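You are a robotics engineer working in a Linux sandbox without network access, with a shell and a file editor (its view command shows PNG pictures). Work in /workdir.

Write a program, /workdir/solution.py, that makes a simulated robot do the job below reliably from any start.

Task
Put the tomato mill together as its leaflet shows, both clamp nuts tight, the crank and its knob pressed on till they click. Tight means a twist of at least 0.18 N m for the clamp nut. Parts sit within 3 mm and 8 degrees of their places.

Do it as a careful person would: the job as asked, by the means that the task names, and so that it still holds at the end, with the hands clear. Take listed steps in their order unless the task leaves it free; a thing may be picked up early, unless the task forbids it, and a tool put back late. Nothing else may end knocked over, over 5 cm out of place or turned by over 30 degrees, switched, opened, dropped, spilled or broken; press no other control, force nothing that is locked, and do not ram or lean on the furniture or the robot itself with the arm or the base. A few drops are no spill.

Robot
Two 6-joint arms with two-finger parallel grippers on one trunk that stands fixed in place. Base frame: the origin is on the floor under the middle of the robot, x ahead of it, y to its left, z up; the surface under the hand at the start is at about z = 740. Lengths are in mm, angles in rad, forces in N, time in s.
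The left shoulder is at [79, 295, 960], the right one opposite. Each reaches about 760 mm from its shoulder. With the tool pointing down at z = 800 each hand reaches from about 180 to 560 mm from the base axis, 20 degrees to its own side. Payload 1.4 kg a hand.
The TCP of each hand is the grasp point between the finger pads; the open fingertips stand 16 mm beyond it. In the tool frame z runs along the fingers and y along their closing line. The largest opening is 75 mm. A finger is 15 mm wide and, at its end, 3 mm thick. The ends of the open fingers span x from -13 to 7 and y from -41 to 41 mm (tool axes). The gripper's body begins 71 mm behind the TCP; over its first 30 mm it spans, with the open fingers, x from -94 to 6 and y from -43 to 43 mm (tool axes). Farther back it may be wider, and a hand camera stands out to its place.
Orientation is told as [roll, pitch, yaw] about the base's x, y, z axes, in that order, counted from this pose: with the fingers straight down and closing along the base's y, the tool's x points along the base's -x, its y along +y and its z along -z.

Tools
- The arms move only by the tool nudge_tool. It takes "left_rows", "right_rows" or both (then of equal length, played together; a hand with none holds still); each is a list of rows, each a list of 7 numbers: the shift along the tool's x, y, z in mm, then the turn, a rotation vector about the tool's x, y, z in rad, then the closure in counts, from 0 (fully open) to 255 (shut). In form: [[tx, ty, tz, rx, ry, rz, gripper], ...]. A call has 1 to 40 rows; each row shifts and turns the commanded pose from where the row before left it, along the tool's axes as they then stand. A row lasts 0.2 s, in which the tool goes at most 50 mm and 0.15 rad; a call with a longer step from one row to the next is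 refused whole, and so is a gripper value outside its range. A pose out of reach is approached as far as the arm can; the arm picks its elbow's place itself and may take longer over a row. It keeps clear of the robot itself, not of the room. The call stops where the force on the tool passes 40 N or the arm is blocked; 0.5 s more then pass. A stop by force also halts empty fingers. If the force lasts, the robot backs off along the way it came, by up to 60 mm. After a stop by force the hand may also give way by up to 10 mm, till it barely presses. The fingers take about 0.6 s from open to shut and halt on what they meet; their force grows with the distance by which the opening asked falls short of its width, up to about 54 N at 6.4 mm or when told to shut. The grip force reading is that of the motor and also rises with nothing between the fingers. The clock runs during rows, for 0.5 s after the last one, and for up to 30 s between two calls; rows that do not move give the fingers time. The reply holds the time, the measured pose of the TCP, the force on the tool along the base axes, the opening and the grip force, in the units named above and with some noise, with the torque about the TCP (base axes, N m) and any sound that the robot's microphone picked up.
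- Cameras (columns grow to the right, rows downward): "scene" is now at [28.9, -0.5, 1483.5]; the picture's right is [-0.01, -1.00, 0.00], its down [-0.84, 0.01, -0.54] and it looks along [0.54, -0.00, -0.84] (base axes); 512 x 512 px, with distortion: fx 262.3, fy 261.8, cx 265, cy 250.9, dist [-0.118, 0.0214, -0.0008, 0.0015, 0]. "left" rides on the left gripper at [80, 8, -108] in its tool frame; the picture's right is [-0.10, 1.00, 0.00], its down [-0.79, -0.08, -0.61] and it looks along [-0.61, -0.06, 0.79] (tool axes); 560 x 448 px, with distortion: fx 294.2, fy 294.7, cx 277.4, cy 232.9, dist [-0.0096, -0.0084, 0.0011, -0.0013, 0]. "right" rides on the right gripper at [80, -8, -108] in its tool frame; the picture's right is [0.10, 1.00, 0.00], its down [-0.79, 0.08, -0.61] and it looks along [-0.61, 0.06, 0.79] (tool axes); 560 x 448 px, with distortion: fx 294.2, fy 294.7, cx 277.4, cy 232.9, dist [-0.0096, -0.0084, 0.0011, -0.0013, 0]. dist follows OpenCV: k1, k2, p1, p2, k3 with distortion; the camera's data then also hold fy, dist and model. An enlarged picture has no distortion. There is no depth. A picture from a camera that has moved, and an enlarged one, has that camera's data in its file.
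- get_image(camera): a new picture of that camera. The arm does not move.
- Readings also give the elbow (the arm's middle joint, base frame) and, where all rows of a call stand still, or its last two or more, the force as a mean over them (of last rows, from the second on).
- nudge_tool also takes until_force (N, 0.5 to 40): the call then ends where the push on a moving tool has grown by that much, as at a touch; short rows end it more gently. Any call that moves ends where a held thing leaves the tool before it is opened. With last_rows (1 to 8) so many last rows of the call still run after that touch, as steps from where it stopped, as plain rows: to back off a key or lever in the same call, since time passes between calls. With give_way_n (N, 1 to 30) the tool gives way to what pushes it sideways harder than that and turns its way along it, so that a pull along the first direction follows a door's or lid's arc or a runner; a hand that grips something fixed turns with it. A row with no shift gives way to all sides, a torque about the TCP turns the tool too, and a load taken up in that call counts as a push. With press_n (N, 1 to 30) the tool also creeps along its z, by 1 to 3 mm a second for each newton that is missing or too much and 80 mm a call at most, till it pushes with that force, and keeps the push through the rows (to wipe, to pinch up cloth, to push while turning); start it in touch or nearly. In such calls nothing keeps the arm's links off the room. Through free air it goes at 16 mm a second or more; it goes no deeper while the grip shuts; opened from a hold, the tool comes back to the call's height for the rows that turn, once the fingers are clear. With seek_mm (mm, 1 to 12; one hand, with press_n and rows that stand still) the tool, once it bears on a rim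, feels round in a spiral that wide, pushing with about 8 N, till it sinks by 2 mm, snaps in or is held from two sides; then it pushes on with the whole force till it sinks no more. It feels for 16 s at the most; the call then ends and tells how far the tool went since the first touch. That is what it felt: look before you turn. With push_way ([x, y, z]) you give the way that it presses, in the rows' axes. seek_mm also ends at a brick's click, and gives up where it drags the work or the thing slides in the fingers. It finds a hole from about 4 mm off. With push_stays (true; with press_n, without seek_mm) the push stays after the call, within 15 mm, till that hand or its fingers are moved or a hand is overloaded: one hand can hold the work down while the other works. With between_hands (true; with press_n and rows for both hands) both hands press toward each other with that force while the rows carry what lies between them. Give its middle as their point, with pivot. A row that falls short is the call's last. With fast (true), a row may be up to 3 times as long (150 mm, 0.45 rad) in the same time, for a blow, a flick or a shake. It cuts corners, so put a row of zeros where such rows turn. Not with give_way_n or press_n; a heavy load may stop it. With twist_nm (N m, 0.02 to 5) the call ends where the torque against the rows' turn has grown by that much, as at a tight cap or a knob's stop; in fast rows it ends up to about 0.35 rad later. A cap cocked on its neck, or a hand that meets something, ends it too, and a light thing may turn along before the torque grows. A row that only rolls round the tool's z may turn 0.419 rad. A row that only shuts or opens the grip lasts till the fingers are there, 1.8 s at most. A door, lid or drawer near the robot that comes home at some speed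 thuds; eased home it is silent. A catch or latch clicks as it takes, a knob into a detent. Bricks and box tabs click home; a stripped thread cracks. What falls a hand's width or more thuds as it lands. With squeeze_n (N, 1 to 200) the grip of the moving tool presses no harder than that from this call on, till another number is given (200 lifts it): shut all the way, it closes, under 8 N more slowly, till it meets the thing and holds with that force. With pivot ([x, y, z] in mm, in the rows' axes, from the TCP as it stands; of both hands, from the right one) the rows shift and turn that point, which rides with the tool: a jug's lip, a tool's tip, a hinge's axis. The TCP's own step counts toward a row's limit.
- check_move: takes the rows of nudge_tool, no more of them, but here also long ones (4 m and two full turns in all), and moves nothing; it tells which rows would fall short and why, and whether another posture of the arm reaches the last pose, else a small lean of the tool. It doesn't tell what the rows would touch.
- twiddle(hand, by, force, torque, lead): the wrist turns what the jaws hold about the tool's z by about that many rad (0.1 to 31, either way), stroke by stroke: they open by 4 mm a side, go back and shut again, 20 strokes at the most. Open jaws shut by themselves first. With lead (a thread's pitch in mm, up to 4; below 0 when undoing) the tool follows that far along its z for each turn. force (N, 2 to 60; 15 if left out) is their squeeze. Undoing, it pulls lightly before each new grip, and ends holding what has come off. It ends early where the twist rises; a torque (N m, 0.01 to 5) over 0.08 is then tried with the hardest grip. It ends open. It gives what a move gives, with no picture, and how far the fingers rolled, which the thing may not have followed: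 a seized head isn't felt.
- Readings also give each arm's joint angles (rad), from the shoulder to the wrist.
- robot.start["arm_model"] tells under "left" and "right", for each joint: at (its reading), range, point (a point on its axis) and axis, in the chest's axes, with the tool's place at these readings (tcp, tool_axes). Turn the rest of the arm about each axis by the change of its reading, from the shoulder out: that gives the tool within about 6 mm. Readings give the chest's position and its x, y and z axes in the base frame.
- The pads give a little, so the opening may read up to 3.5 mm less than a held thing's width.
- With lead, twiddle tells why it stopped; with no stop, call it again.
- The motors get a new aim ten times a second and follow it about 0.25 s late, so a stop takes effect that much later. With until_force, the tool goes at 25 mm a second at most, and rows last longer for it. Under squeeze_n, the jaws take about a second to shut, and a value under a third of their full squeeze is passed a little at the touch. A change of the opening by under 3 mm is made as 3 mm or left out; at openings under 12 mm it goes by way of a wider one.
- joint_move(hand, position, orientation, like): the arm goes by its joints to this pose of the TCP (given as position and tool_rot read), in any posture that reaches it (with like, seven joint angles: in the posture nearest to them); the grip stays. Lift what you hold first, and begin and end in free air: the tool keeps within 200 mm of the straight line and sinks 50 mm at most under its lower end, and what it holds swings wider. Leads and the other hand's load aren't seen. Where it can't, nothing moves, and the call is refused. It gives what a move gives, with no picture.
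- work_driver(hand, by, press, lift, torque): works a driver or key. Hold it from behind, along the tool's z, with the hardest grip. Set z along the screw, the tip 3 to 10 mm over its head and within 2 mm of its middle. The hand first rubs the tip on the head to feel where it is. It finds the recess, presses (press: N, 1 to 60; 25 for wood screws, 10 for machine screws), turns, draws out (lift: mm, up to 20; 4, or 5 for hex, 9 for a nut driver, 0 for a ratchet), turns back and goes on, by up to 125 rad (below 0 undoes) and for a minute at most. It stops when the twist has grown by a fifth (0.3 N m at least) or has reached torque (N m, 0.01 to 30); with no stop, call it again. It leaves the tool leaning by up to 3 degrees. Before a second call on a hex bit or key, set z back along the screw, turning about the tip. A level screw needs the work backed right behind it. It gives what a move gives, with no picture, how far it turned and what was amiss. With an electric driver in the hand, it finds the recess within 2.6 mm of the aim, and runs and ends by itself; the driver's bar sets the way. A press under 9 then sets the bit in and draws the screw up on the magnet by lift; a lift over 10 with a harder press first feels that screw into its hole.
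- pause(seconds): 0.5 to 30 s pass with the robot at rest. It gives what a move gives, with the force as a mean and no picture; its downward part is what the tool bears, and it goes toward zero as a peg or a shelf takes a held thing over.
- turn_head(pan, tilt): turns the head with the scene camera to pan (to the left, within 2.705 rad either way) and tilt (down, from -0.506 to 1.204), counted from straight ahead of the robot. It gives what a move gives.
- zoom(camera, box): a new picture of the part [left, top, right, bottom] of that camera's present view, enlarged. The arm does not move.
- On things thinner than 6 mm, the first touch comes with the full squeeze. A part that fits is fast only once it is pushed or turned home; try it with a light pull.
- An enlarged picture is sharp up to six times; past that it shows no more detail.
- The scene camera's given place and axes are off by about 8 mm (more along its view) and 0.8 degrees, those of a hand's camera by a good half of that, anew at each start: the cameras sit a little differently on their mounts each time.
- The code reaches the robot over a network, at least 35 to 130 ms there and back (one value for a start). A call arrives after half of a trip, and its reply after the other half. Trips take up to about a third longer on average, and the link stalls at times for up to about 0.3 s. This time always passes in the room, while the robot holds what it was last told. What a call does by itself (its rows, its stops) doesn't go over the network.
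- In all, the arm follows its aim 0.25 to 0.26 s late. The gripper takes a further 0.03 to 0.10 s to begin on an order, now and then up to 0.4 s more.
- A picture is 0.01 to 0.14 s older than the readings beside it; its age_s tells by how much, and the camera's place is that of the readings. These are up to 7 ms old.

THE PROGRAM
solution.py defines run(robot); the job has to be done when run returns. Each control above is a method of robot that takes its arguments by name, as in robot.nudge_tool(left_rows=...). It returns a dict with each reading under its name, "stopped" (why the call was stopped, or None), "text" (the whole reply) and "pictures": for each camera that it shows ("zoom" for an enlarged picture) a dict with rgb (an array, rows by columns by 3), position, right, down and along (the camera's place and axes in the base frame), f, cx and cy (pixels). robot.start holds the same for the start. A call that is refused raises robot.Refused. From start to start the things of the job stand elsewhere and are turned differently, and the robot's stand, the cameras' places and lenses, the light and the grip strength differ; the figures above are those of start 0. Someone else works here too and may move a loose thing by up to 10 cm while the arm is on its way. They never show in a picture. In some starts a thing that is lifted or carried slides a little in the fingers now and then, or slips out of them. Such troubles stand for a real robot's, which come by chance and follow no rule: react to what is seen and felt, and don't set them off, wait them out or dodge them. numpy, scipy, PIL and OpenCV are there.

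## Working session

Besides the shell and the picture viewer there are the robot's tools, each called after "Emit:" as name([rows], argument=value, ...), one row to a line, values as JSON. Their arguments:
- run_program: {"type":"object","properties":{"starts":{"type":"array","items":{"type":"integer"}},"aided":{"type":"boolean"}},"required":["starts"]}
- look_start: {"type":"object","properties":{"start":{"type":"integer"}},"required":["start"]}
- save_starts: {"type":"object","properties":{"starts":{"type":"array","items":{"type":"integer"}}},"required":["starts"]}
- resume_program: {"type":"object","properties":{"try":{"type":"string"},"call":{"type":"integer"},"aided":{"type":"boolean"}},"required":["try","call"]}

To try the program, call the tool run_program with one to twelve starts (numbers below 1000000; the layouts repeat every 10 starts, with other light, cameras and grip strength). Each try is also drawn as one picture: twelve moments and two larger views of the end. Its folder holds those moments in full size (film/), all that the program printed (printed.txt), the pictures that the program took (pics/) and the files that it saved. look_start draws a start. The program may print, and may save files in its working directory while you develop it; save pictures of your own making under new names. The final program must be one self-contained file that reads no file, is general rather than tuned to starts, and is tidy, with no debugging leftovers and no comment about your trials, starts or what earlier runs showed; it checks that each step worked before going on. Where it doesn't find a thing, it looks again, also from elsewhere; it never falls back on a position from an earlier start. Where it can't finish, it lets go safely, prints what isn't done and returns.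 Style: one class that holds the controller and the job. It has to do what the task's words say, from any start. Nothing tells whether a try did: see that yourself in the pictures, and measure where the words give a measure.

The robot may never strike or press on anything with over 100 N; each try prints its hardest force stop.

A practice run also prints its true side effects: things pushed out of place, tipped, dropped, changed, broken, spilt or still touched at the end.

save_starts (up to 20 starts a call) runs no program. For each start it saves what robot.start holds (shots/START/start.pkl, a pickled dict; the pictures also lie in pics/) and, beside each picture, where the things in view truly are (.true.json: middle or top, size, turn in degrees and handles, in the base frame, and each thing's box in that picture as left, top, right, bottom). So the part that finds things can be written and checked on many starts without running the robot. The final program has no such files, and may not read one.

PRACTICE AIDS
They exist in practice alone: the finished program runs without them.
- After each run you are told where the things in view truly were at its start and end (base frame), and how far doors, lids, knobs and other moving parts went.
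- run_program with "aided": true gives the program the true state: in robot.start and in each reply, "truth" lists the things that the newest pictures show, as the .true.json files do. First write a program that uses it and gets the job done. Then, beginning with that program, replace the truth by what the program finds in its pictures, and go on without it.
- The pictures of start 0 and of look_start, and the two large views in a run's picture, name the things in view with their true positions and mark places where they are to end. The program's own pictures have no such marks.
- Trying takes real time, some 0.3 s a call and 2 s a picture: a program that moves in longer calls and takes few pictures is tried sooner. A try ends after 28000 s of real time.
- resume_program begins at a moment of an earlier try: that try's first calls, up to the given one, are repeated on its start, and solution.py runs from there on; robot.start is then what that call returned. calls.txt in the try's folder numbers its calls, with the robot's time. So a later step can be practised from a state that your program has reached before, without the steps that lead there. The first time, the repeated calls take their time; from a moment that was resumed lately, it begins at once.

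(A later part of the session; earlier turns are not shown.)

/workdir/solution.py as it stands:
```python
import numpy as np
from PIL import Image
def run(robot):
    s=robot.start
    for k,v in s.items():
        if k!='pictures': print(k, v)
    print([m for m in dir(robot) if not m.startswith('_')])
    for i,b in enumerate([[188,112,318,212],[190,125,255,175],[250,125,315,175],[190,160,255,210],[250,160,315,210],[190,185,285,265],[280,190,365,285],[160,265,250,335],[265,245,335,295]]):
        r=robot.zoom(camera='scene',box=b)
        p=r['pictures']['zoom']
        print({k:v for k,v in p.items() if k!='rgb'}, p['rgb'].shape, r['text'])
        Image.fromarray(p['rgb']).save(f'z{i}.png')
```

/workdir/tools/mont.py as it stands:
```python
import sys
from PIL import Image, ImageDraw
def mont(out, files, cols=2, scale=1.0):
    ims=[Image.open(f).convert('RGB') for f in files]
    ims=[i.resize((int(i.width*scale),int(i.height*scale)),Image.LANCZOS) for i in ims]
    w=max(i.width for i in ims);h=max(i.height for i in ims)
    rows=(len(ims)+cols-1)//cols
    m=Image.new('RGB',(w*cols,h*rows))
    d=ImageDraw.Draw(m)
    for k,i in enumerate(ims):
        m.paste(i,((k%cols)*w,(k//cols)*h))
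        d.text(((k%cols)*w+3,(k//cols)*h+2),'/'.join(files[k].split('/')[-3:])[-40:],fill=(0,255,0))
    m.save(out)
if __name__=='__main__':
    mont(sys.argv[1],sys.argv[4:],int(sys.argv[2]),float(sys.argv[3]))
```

View /workdir/tmp/a.png

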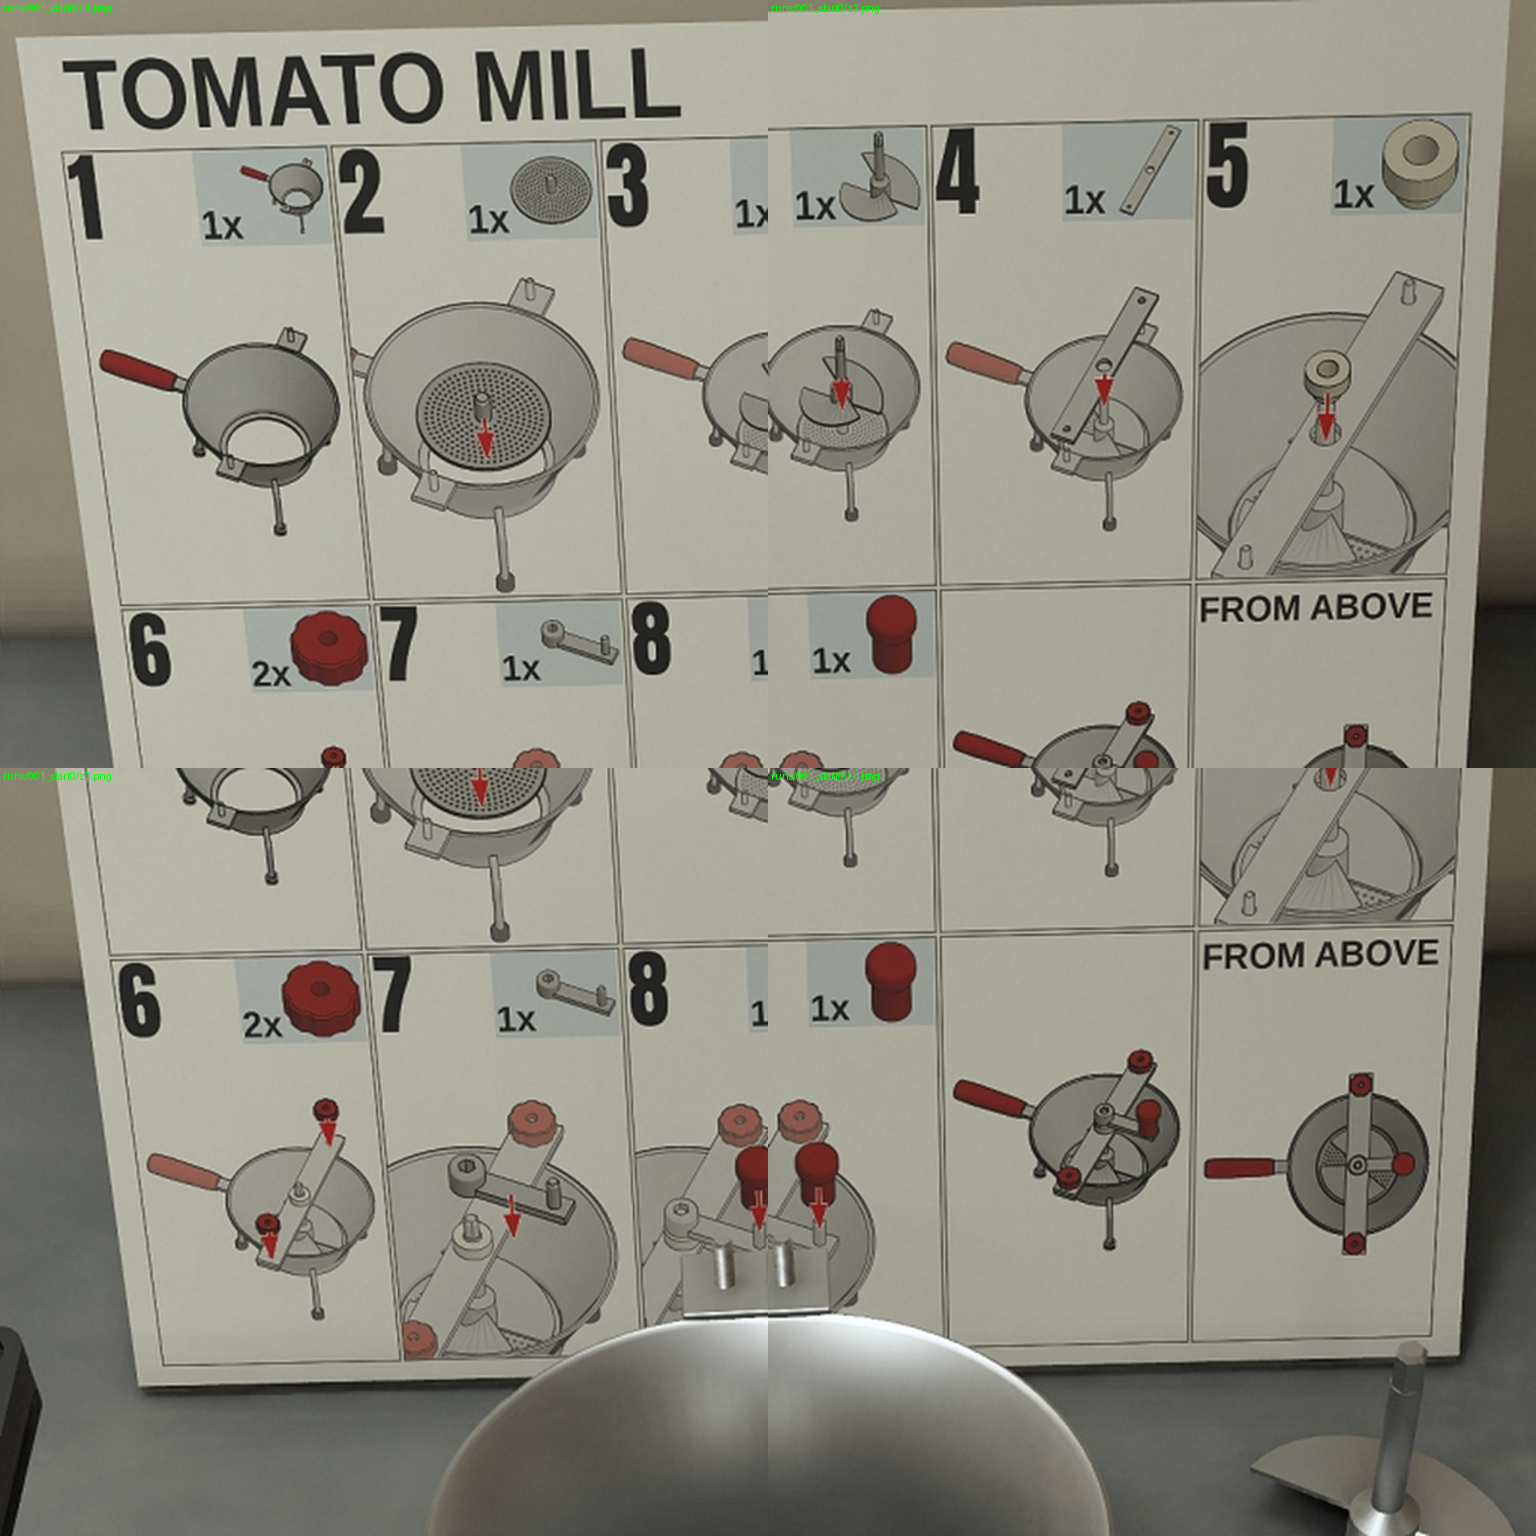

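View /workdir/tmp/b.png

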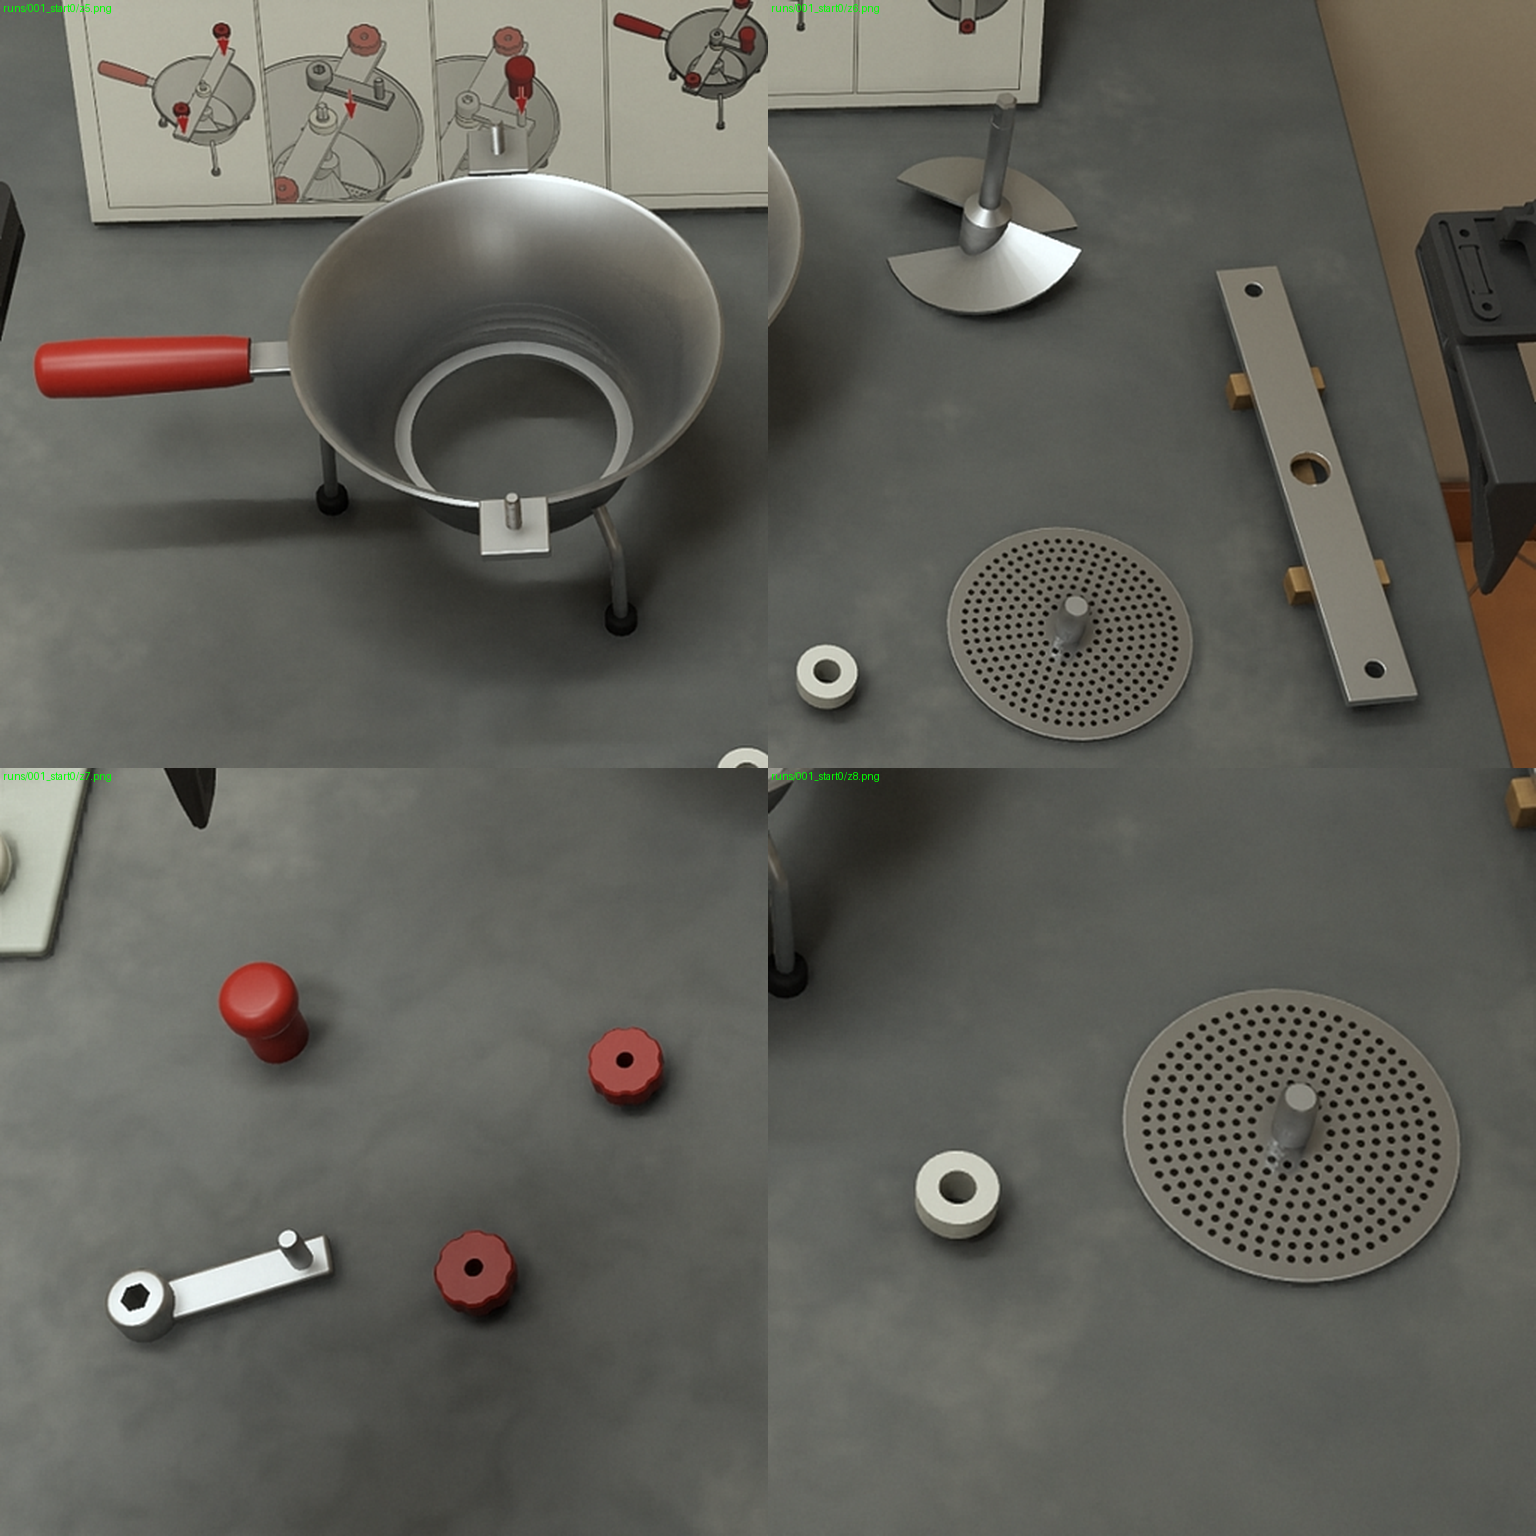

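View /workdir/tmp/c.png

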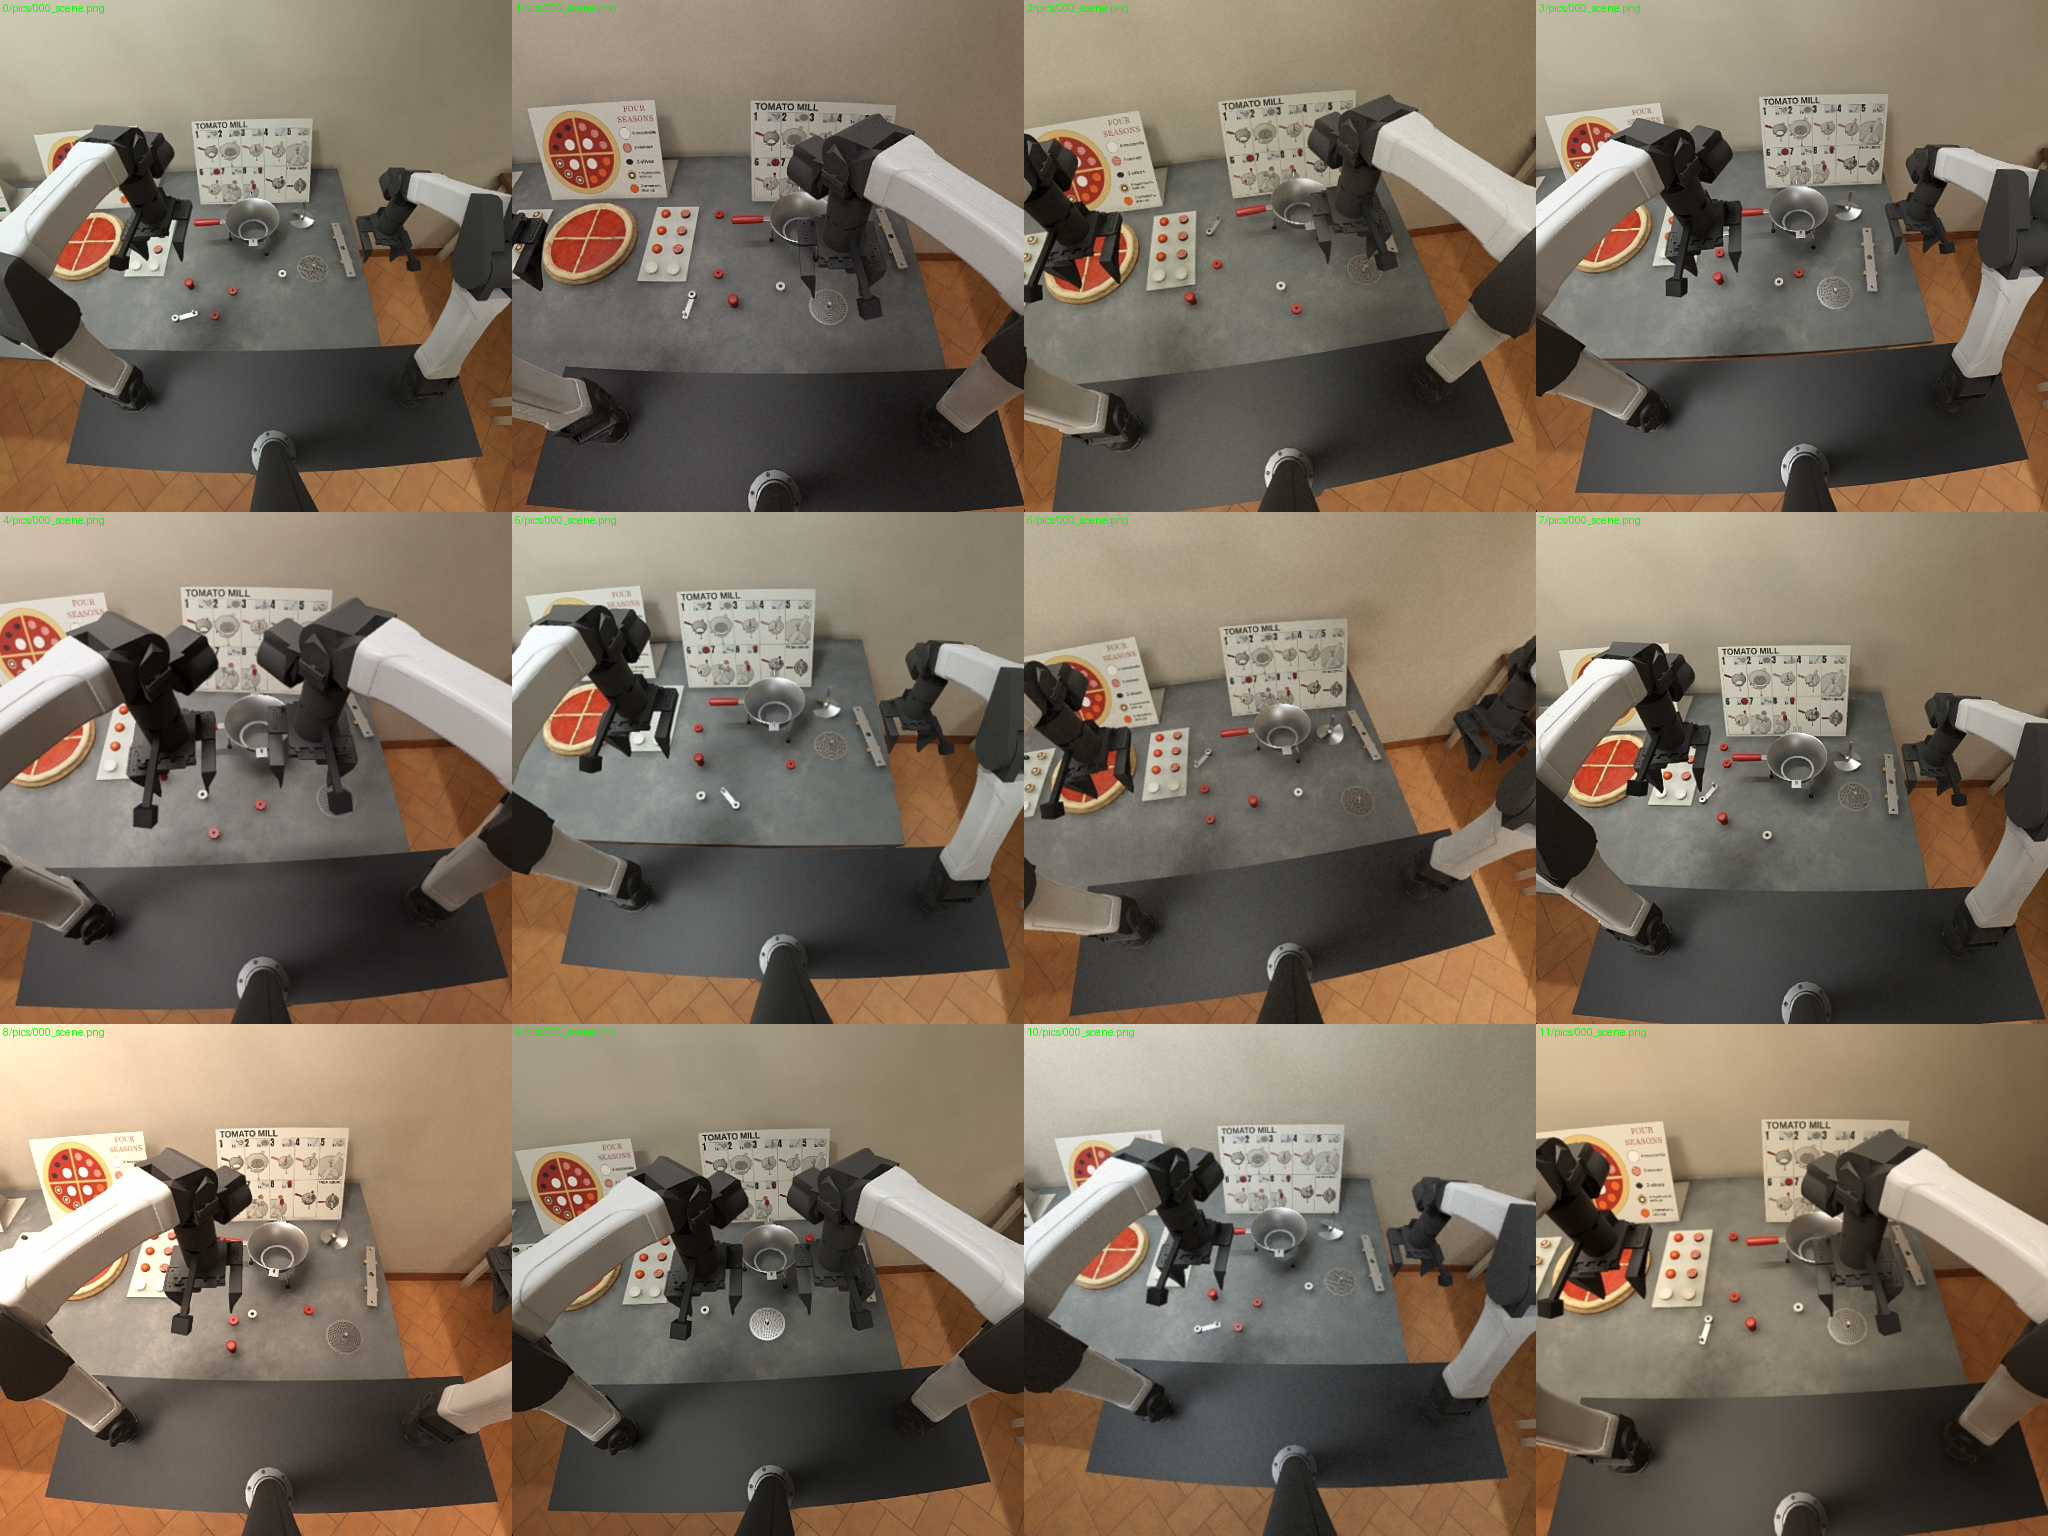

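```bash
cd /workdir
python3 - <<'EOF'
import json,glob,pickle
for s in range(20):
    T={}
    for f in glob.glob(f'shots/{s}/pics/*.true.json'):
        for t in json.load(open(f))['things']:
            T[(t['name'],tuple(t['centre']))]=t
    st=pickle.load(open(f'shots/{s}/start.pkl','rb'))
    print(s,'L',st['left_position'],st['left_tool_rot'],'R',st['right_position'],st['right_tool_rot'],st['head pan, tilt'])
    if s<10 or s in (10,11,12): print('   ','; '.join(f"{k[0].split()[-1]} {[int(c) for c in k[1]]} {int(t['yaw'])}" for k,t in sorted(T.items()) if k[0].split()[-1] in('bowl','disc','paddle','bar','bush','nut','crank','knob','board')))
names=set()
for f in glob.glob(f'shots/*/pics/*.true.json'):
    for t in json.load(open(f))['things']:
        names.add((t['name'],tuple(t['size']),tuple(t['foot_top_z'])))
for n in sorted(names):print(n)
EOF
```

```text
0 L [322.6, 226.8, 1029.1] [-0.005, 0.0, -0.002] R [393.3, -302.2, 884.0] [-0.005, 0.014, 0.0] [-0.007, 1.005]
    bush [421, -44, 748] 143; bar [514, -254, 754] 5; nut [289, 160, 747] -60; nut [367, 111, 747] -132; knob [387, 245, 760] -6; crank [288, 251, 753] -73; paddle [654, -129, 789] 101; board [557, 410, 744] -90; disc [446, -146, 751] 96; bowl [571, 99, 805] -87
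1 L [266.2, 455.3, 1029.4] [0.012, -0.004, 0.003] R [257.3, -94.7, 1029.5] [0.004, -0.009, 0.001] [-0.005, 1.002]
    bush [405, -15, 748] -21; bar [568, -345, 754] 7; nut [446, 154, 747] -166; nut [656, 172, 747] 141; knob [360, 104, 760] 58; crank [354, 222, 753] 169; paddle [538, -247, 789] 84; board [557, 310, 744] -90; board [557, 565, 746] 90; disc [353, -139, 751] 116; bowl [565, -22, 805] -88
2 L [306.1, 300.4, 1029.1] [0.005, -0.002, -0.007] R [289.5, -164.6, 1030.2] [0.005, 0.002, 0.005] [-0.161, 1.004]
    bush [378, -44, 748] 45; bar [542, -385, 754] -1; nut [309, -75, 747] 28; nut [475, 127, 747] 161; knob [374, 198, 760] 27; crank [618, 133, 753] -30; paddle [599, -290, 789] -1; board [557, 260, 744] -90; disc [398, -287, 751] 98; bowl [588, -84, 805] -86
3 L [295.9, 150.9, 1028.9] [-0.004, 0.005, -0.005] R [398.8, -302.1, 884.0] [-0.004, -0.009, 0.0] [-0.063, 1.009]
    bush [392, 41, 748] 104; bar [456, -231, 754] -6; nut [420, -17, 747] 80; nut [503, 220, 747] -34; knob [410, 213, 760] 64; crank [579, 225, 753] -80; paddle [651, -195, 789] 110; disc [356, -114, 751] -100; bowl [582, 24, 805] -90
4 L [247.6, 117.2, 1029.9] [0.002, -0.003, -0.004] R [253.6, -95.3, 1029.5] [-0.003, 0.011, 0.005] [-0.058, 1.035]
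    bush [362, 132, 748] 27; bar [625, -310, 754] 11; nut [261, 101, 747] 179; nut [329, -12, 747] 25; knob [425, 242, 760] 149; crank [530, 234, 753] 95; paddle [559, -204, 789] 93; disc [336, -206, 751] 138; bowl [513, 34, 805] -88
5 L [298.4, 257.6, 1029.4] [-0.002, 0.003, 0.0] R [399.3, -299.5, 883.8] [-0.004, -0.009, 0.005] [0.016, 1.051]
    bush [326, 221, 748] 157; bar [528, -260, 754] 12; nut [426, -23, 747] -63; nut [554, 261, 747] 21; knob [435, 239, 760] 33; crank [321, 142, 753] 41; paddle [642, -142, 789] 105; board [607, 410, 744] -90; disc [497, -145, 751] -3; bowl [582, 74, 805] -90
6 L [305.5, 299.8, 1026.5] [0.002, 0.002, -0.007] R [247.1, -475.5, 1026.6] [-0.014, -0.002, -0.004] [-0.157, 1.005]
    bush [374, -96, 748] 47; bar [554, -357, 754] 7; nut [331, 168, 747] 14; nut [433, 182, 747] -14; knob [361, 38, 760] -49; crank [549, 189, 753] 138; paddle [579, -245, 789] -15; board [557, 310, 744] -90; disc [321, -267, 751] 54; bowl [561, -27, 805] -91
7 L [315.3, 241.1, 1030.2] [-0.01, -0.019, 0.0] R [393.2, -299.6, 883.9] [-0.005, 0.018, 0.007] [0.012, 0.934]
    bush [330, 104, 748] -74; bar [503, -265, 754] -6; nut [575, 254, 747] 171; nut [645, 276, 747] -99; knob [375, 231, 760] 8; crank [464, 294, 753] -28; paddle [594, -140, 789] 94; board [557, 410, 744] -90; disc [460, -149, 751] 1; bowl [532, 74, 805] -90
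8 L [251.8, 104.4, 1030.2] [-0.007, 0.002, -0.002] R [250.8, -472.7, 1028.2] [-0.012, -0.002, -0.002] [0.0, 0.99]
    bush [367, 46, 748] 6; bar [500, -315, 754] -10; nut [349, 98, 747] 57; nut [382, -113, 747] -53; knob [269, 97, 760] -65; crank [603, 228, 753] -39; paddle [651, -219, 789] -1; disc [305, -207, 751] 6; bowl [546, 24, 805] -98
9 L [256.7, 90.3, 1029.2] [-0.009, 0.002, -0.004] R [245.4, -119.2, 1030.3] [0.011, -0.002, 0.002] [-0.077, 1.005]
    bush [388, 170, 748] -128; bar [496, -324, 754] -3; nut [339, 222, 747] -80; knob [622, -160, 760] -121; crank [463, 213, 753] -29; paddle [525, -206, 789] -8; disc [343, -8, 751] -178; bowl [532, 24, 805] -90
10 L [277.7, 184.5, 1029.7] [-0.005, 0.002, -0.004] R [393.5, -302.3, 884.2] [-0.005, 0.014, 0.0] [0.016, 1.031]
    bush [421, -44, 748] 143; bar [514, -254, 754] 5; nut [289, 160, 747] -60; nut [367, 111, 747] -132; knob [387, 245, 760] -6; crank [288, 251, 753] -73; paddle [654, -129, 789] 101; disc [446, -146, 751] 96; bowl [571, 99, 805] -87
11 L [305.8, 298.5, 1027.6] [-0.003, 0.002, -0.007] R [257.4, -93.6, 1029.2] [0.004, -0.009, 0.002] [-0.044, 1.009]
    bush [405, -15, 748] -21; bar [568, -345, 754] 7; nut [446, 154, 747] -166; nut [656, 172, 747] 141; knob [360, 104, 760] 58; crank [354, 222, 753] 169; paddle [538, -247, 789] 84; board [557, 310, 744] -90; disc [353, -139, 751] 116; bowl [565, -22, 805] -88
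12 L [258.2, 91.2, 1029.2] [-0.002, -0.007, -0.003] R [248.2, -473.6, 1028.3] [-0.014, 0.001, -0.003] [-0.173, 0.888]
    bush [378, -44, 748] 45; bar [541, -385, 754] -1; nut [309, -75, 747] 28; nut [475, 127, 747] 161; knob [374, 198, 760] 27; crank [618, 132, 753] -30; paddle [599, -290, 789] -1; board [557, 260, 744] -90; disc [398, -288, 751] 98; bowl [588, -84, 805] -86
13 L [291.3, 158.0, 1028.8] [0.003, 0.016, -0.004] R [399.3, -299.9, 884.0] [-0.003, -0.007, 0.007] [-0.061, 1.162]
14 L [295.7, 153.6, 1029.2] [-0.007, 0.0, -0.003] R [272.9, -447.8, 1029.3] [-0.016, -0.002, -0.005] [-0.195, 1.031]
15 L [303.3, 251.7, 1029.5] [-0.003, 0.006, 0.0] R [398.9, -300.8, 883.7] [0.004, -0.008, 0.0] [0.188, 0.855]
16 L [249.5, 109.5, 1030.0] [-0.003, 0.004, -0.004] R [246.8, -475.6, 1026.9] [-0.014, -0.002, -0.004] [-0.066, 1.096]
17 L [290.1, 168.9, 1030.0] [-0.014, -0.014, 0.0] R [393.1, -300.5, 884.4] [0.005, 0.016, 0.0] [-0.019, 1.005]
18 L [247.1, 115.1, 1030.3] [-0.007, 0.002, -0.003] R [294.2, -162.2, 1031.5] [0.0, -0.011, 0.0] [-0.122, 1.049]
19 L [247.0, 115.6, 1030.1] [-0.005, 0.003, -0.002] R [249.7, -112.1, 1030.1] [0.004, -0.005, 0.003] [-0.098, 1.009]
('bearing bush', (24.0, 23.0, 17.0), (740.0, 757.0))
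('bridge bar', (220.0, 28.0, 5.0), (752.0, 757.0))
('clamp nut', (28.0, 27.0, 15.0), (740.0, 755.0))
('crank knob', (28.0, 28.0, 40.0), (740.0, 780.0))
('mill crank', (77.0, 20.0, 27.0), (740.0, 767.0))
('mill paddle', (92.0, 92.0, 97.0), (740.0, 837.0))
('mozzarella slice', (38.0, 36.0, 13.0), (748.0, 761.0))
('pizza base', (280.0, 280.0, 19.0), (752.0, 771.0))
('prep board', (140.0, 270.0, 8.0), (740.0, 748.0))
('round board', (300.0, 300.0, 12.0), (740.0, 752.0))
('sausage slice', (30.0, 29.0, 12.0), (748.0, 760.0))
('sieve disc', (100.0, 100.0, 23.0), (740.0, 763.0))
('tomato half', (30.0, 29.0, 17.0), (748.0, 765.0))
('tomato mill bowl', (275.0, 220.0, 130.0), (740.0, 870.0))
('wooden rest', (112.0, 40.0, 12.0), (740.0, 752.0))
```

```bash
cd /workdir && mkdir -p exp && cat > exp/base.py <<'EOF'
import time, pickle
import numpy as np, cv2
from PIL import Image
from scipy.spatial.transform import Rotation as Rot
np.set_printoptions(precision=2, suppress=True, linewidth=200)
R0=np.diag([-1.,1,-1])
def rv(v): return Rot.from_rotvec(v).as_matrix()
def vr(R): return Rot.from_matrix(R).as_rotvec()
def rpy(a): return Rot.from_euler('xyz',a).as_matrix()@R0
def tool(yaw=0,tilt=0):
    return rv([0,0,np.radians(yaw)])@rv([0,-np.radians(tilt),0])@R0
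class B:
    def __init__(s,robot):
        s.r=robot; s.last=robot.start
        s.cmd={h:s.pose(h) for h in('left','right')}
        s.g={'left':0,'right':0}
        s.log=[]
    def pose(s,h):
        return np.array(s.last[h+'_position'],float), rpy(s.last[h+'_tool_rot'])
    def rows(s,h,p,R,step=30,astep=0.1,still=0):
        p0,Ra=s.cmd[h]; p=np.array(p,float)
        w=vr(Ra.T@R)
        n=max(1,int(np.ceil(max(np.linalg.norm(p-p0)/step,np.linalg.norm(w)/astep))))
        rows=[]
        for i in range(n):
            Ri=Ra@rv(w*i/n)
            rows.append([*map(float,Ri.T@(p-p0)/n),*map(float,w/n),s.g[h]])
        return rows+[[0,0,0,0,0,0,s.g[h]]]*still
    def go(s,h,p,R=None,step=30,astep=0.1,still=0,quiet=False,**kw):
        if R is None: R=s.cmd[h][1]
        rows=s.rows(h,p,R,step,astep,still)
        for i in range(0,len(rows),40):
            s.last=s.r.nudge_tool(**{h+'_rows':rows[i:i+40]},**kw)
            if s.last['stopped']: break
        s.cmd[h]=(np.array(p,float),R)
        if not quiet: s.show(h)
        return s.last
    def show(s,h,tag=''):
        p,R=s.pose(h); L=s.last
        print(tag,h[0],'t',L['time_s'],'cmd',s.cmd[h][0],'err',p-s.cmd[h][0],'rot',np.degrees(vr(R@s.cmd[h][1].T)),'F',L[h+'_ft_force'],'M',L[h+'_moment'],'w',L[h+'_gripper_width'],L[h+'_grasp_force'],L['stopped'] or '')
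    def grip(s,h,g,**kw):
        s.g[h]=g
        s.last=s.r.nudge_tool(**{h+'_rows':[[0,0,0,0,0,0,g]]},**kw); s.show(h,'grip')
    def truth(s,name):
        r=s.r.get_image(camera='scene')
        return [t for t in r['truth'] if name in t['name']]
EOF
cat > exp/e1.py <<'EOF'
def run(robot):
    b=B(robot)
    t=time.time()
    r=b.go('left',[350,200,900],tool())
    print(r['text']); print(r.keys(), type(r['pictures']), r['pictures'].keys(), time.time()-t)
    for i in range(3): b.go('left',b.cmd['left'][0])
    print(time.time()-t)
    for ax in range(3):
        for d in [1]*8+[-1]*12:
            p=b.cmd['left'][0].copy(); p[ax]+=d
            b.go('left',p)
        print(time.time()-t)
    print(robot.check_move(left_rows=[[-50,0,0,0,0,0,0]]*6)['text'])
    print(robot.pause(seconds=2)['text'])
EOF
cat exp/base.py exp/e1.py > solution.py
```

```text
(no output)
```

Emit:
run_program(starts=[0])

```text
start 0: the program ran to its end; ended at 53 s after 66 calls; force stops 0; side effects: none; picture: runs/003_start0/film.png
truly, at the start (base frame, mm): tomato mill bowl middle [571.0, 99.0, 805.0], turned -87.0 degrees; sieve disc middle [446.0, -146.0, 751.0], turned 96.0 degrees; mill paddle middle [654.0, -129.0, 789.0], turned 101.0 degrees; bridge bar middle [514.0, -254.0, 754.0], turned 5.0 degrees; bearing bush middle [421.0, -44.0, 748.0], turned 143.0 degrees; clamp nut middle [367.0, 111.0, 747.0], turned -132.0 degrees; clamp nut middle [289.0, 160.0, 747.0], turned -60.0 degrees; mill crank middle [288.0, 251.0, 753.0], turned -73.0 degrees; crank knob middle [387.0, 245.0, 760.0], turned -6.0 degrees; wooden rest middle [514.0, -254.0, 746.0], turned 5.0 degrees; mozzarella slice middle [457.0, 378.0, 754.0], turned -90.0 degrees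; sausage slice middle [523.0, 378.0, 754.0], turned -53.0 degrees; mozzarella slice middle [460.0, 442.0, 754.0], turned 90.0 degrees; tomato half middle [526.0, 442.0, 756.0], turned 127.0 degrees; prep board middle [557.0, 410.0, 744.0], turned -90.0 degrees; tomato half middle [592.0, 442.0, 756.0], turned 164.0 degrees
truly, at the end (base frame, mm): tomato mill bowl middle [571.0, 99.0, 805.0], turned -87.0 degrees; sieve disc middle [446.0, -146.0, 751.0], turned 96.0 degrees; mill paddle middle [654.0, -129.0, 789.0], turned 101.0 degrees; bridge bar middle [514.0, -254.0, 754.0], turned 5.0 degrees; bearing bush middle [421.0, -44.0, 748.0], turned 143.0 degrees; clamp nut middle [367.0, 111.0, 747.0], turned -132.0 degrees; clamp nut middle [289.0, 160.0, 747.0], turned -60.0 degrees; mill crank middle [288.0, 251.0, 753.0], turned -73.0 degrees; crank knob middle [387.0, 245.0, 760.0], turned -6.0 degrees; wooden rest middle [514.0, -254.0, 746.0], turned 5.0 degrees; mozzarella slice middle [457.0, 378.0, 754.0], turned -90.0 degrees; sausage slice middle [523.0, 378.0, 754.0], turned -53.0 degrees; mozzarella slice middle [460.0, 442.0, 754.0], turned 90.0 degrees; sausage slice middle [589.0, 378.0, 754.0], turned -16.0 degrees; tomato half middle [526.0, 442.0, 756.0], turned 127.0 degrees; prep board middle [557.0, 410.0, 744.0], turned -90.0 degrees
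rr [ 0.5 -0.2 -0.1] rot [ 0.    0.   -0.11] F [0.6, -0.3, 0.5] M [0.01, 0.01, 0.0] w 75.0 0.0 
 l t 42.6 cmd [346. 196. 906.] err [ 0.6 -0.2  0.8] rot [ 0.    0.   -0.11] F [0.0, 0.2, 0.3] M [-0.03, -0.03, 0.0] w 75.0 0.0 
 l t 43.4 cmd [346. 196. 905.] err [ 0.7 -0.4  1.5] rot [-0.06 -0.11 -0.11] F [0.1, 0.1, 0.6] M [-0.04, 0.02, -0.01] w 75.0 0.1 
 l t 44.2 cmd [346. 196. 904.] err [ 1.8 -0.5  2.2] rot [-0.06 -0.17 -0.11] F [0.0, -0.3, 0.0] M [0.03, 0.01, -0.02] w 75.0 0.1 
 l t 44.9 cmd [346. 196. 903.] err [ 1.3 -0.7  2.5] rot [-0.06 -0.17 -0.11] F [0.5, 0.1, 0.7] M [-0.03, 0.02, -0.02] w 75.0 0.1 
 l t 45.7 cmd [346. 196. 902.] err [ 1.  -0.1  2.3] rot [-0.06 -0.17 -0.11] F [-1.0, 0.6, 0.6] M [0.01, 0.03, 0.0] w 75.0 0.1 
 l t 46.5 cmd [346. 196. 901.] err [ 0.7 -0.3  2.4] rot [-0.06 -0.17 -0.11] F [-0.1, 1.2, 1.0] M [0.0, 0.02, -0.04] w 75.0 0.0 
 l t 47.3 cmd [346. 196. 900.] err [ 0.5 -0.5  2.2] rot [-0.06 -0.17 -0.11] F [1.0, -0.7, 0.2] M [0.02, 0.01, -0.03] w 75.0 0.0 
 l t 48.0 cmd [346. 196. 899.] err [ 1.  -0.5  2.7] rot [-0.06 -0.17 -0.11] F [-0.1, -0.6, -0.7] M [0.01, 0.05, -0.02] w 75.0 0.1 
 l t 48.8 cmd [346. 196. 898.] err [0.6 0.1 1.5] rot [-0.06 -0.17 -0.11] F [1.2, -0.9, 1.6] M [-0.02, 0.02, 0.04] w 75.0 0.0 
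 l t 49.6 cmd [346. 196. 897.] err [0.5 0.1 2.5] rot [-0.06 -0.17 -0.11] F [-0.2, -0.5, 0.2] M [0.01, 0.02, -0.02] w 75.0 0.0 
 l t 50.4 cmd [346. 196. 896.] err [ 0.5 -0.3  2.9] rot [-0.06 -0.17 -0.11] F [-0.7, -0.5, 0.4] M [0.0, 0.0, -0.01] w 75.0 0.1 
42.61813807487488
left hand would fall short: row 4, 5, 6 (row 4: joint 4 at its end (1 is at the shoulder); short by 40.0 mm and 0.0 rad; no clear posture reaches the last pose from here)
time_s: 53.0
left_position: [346.5, 195.7, 898.9]
left_tool_rot: [-0.001, -0.003, -0.002]
left_ft_force: [0.4, 0.3, 0.6]
left_mean force: [-0.02, 0.35, 0.32]
left_moment: [-0.05, 0.0, -0.05]
left_gripper_width: 75.0
left_grasp_force: 0.1
left_joint angles: [0.305, 0.323, 0.0, 1.773, 1.042, 1.571, 0.304]
left_elbow: [158.9, 268.8, 1210.0]
right_position: [393.3, -302.4, 884.0]
right_tool_rot: [-0.005, 0.014, 0.0]
right_ft_force: [-0.1, 0.1, -1.0]
right_mean force: [0.1, -0.03, 0.0]
right_moment: [0.0, -0.01, 0.0]
right_gripper_width: 75.0
right_grasp_force: 0.0
right_joint angles: [-0.003, 0.468, 0.0, 1.632, 1.056, 1.576, -0.003]
right_elbow: [199.1, -301.1, 1195.9]
chest position: [-0.1, 0.1, 960.3]
chest axes: [[1.0, 0.0, 0.0], [0.0, 1.0, 0.0], [0.0, 0.0, 1.0]]
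head pan, tilt: [-0.007, 1.005]
```

```bash
cd /workdir; cat runs/002_start0/printed.txt; ls runs/002_start0/pics | wc -l
```

```text
0cat: runs/002_start0/printed.txt: No such file or directory
ls: cannot access 'runs/002_start0/pics': No such file or directory
```

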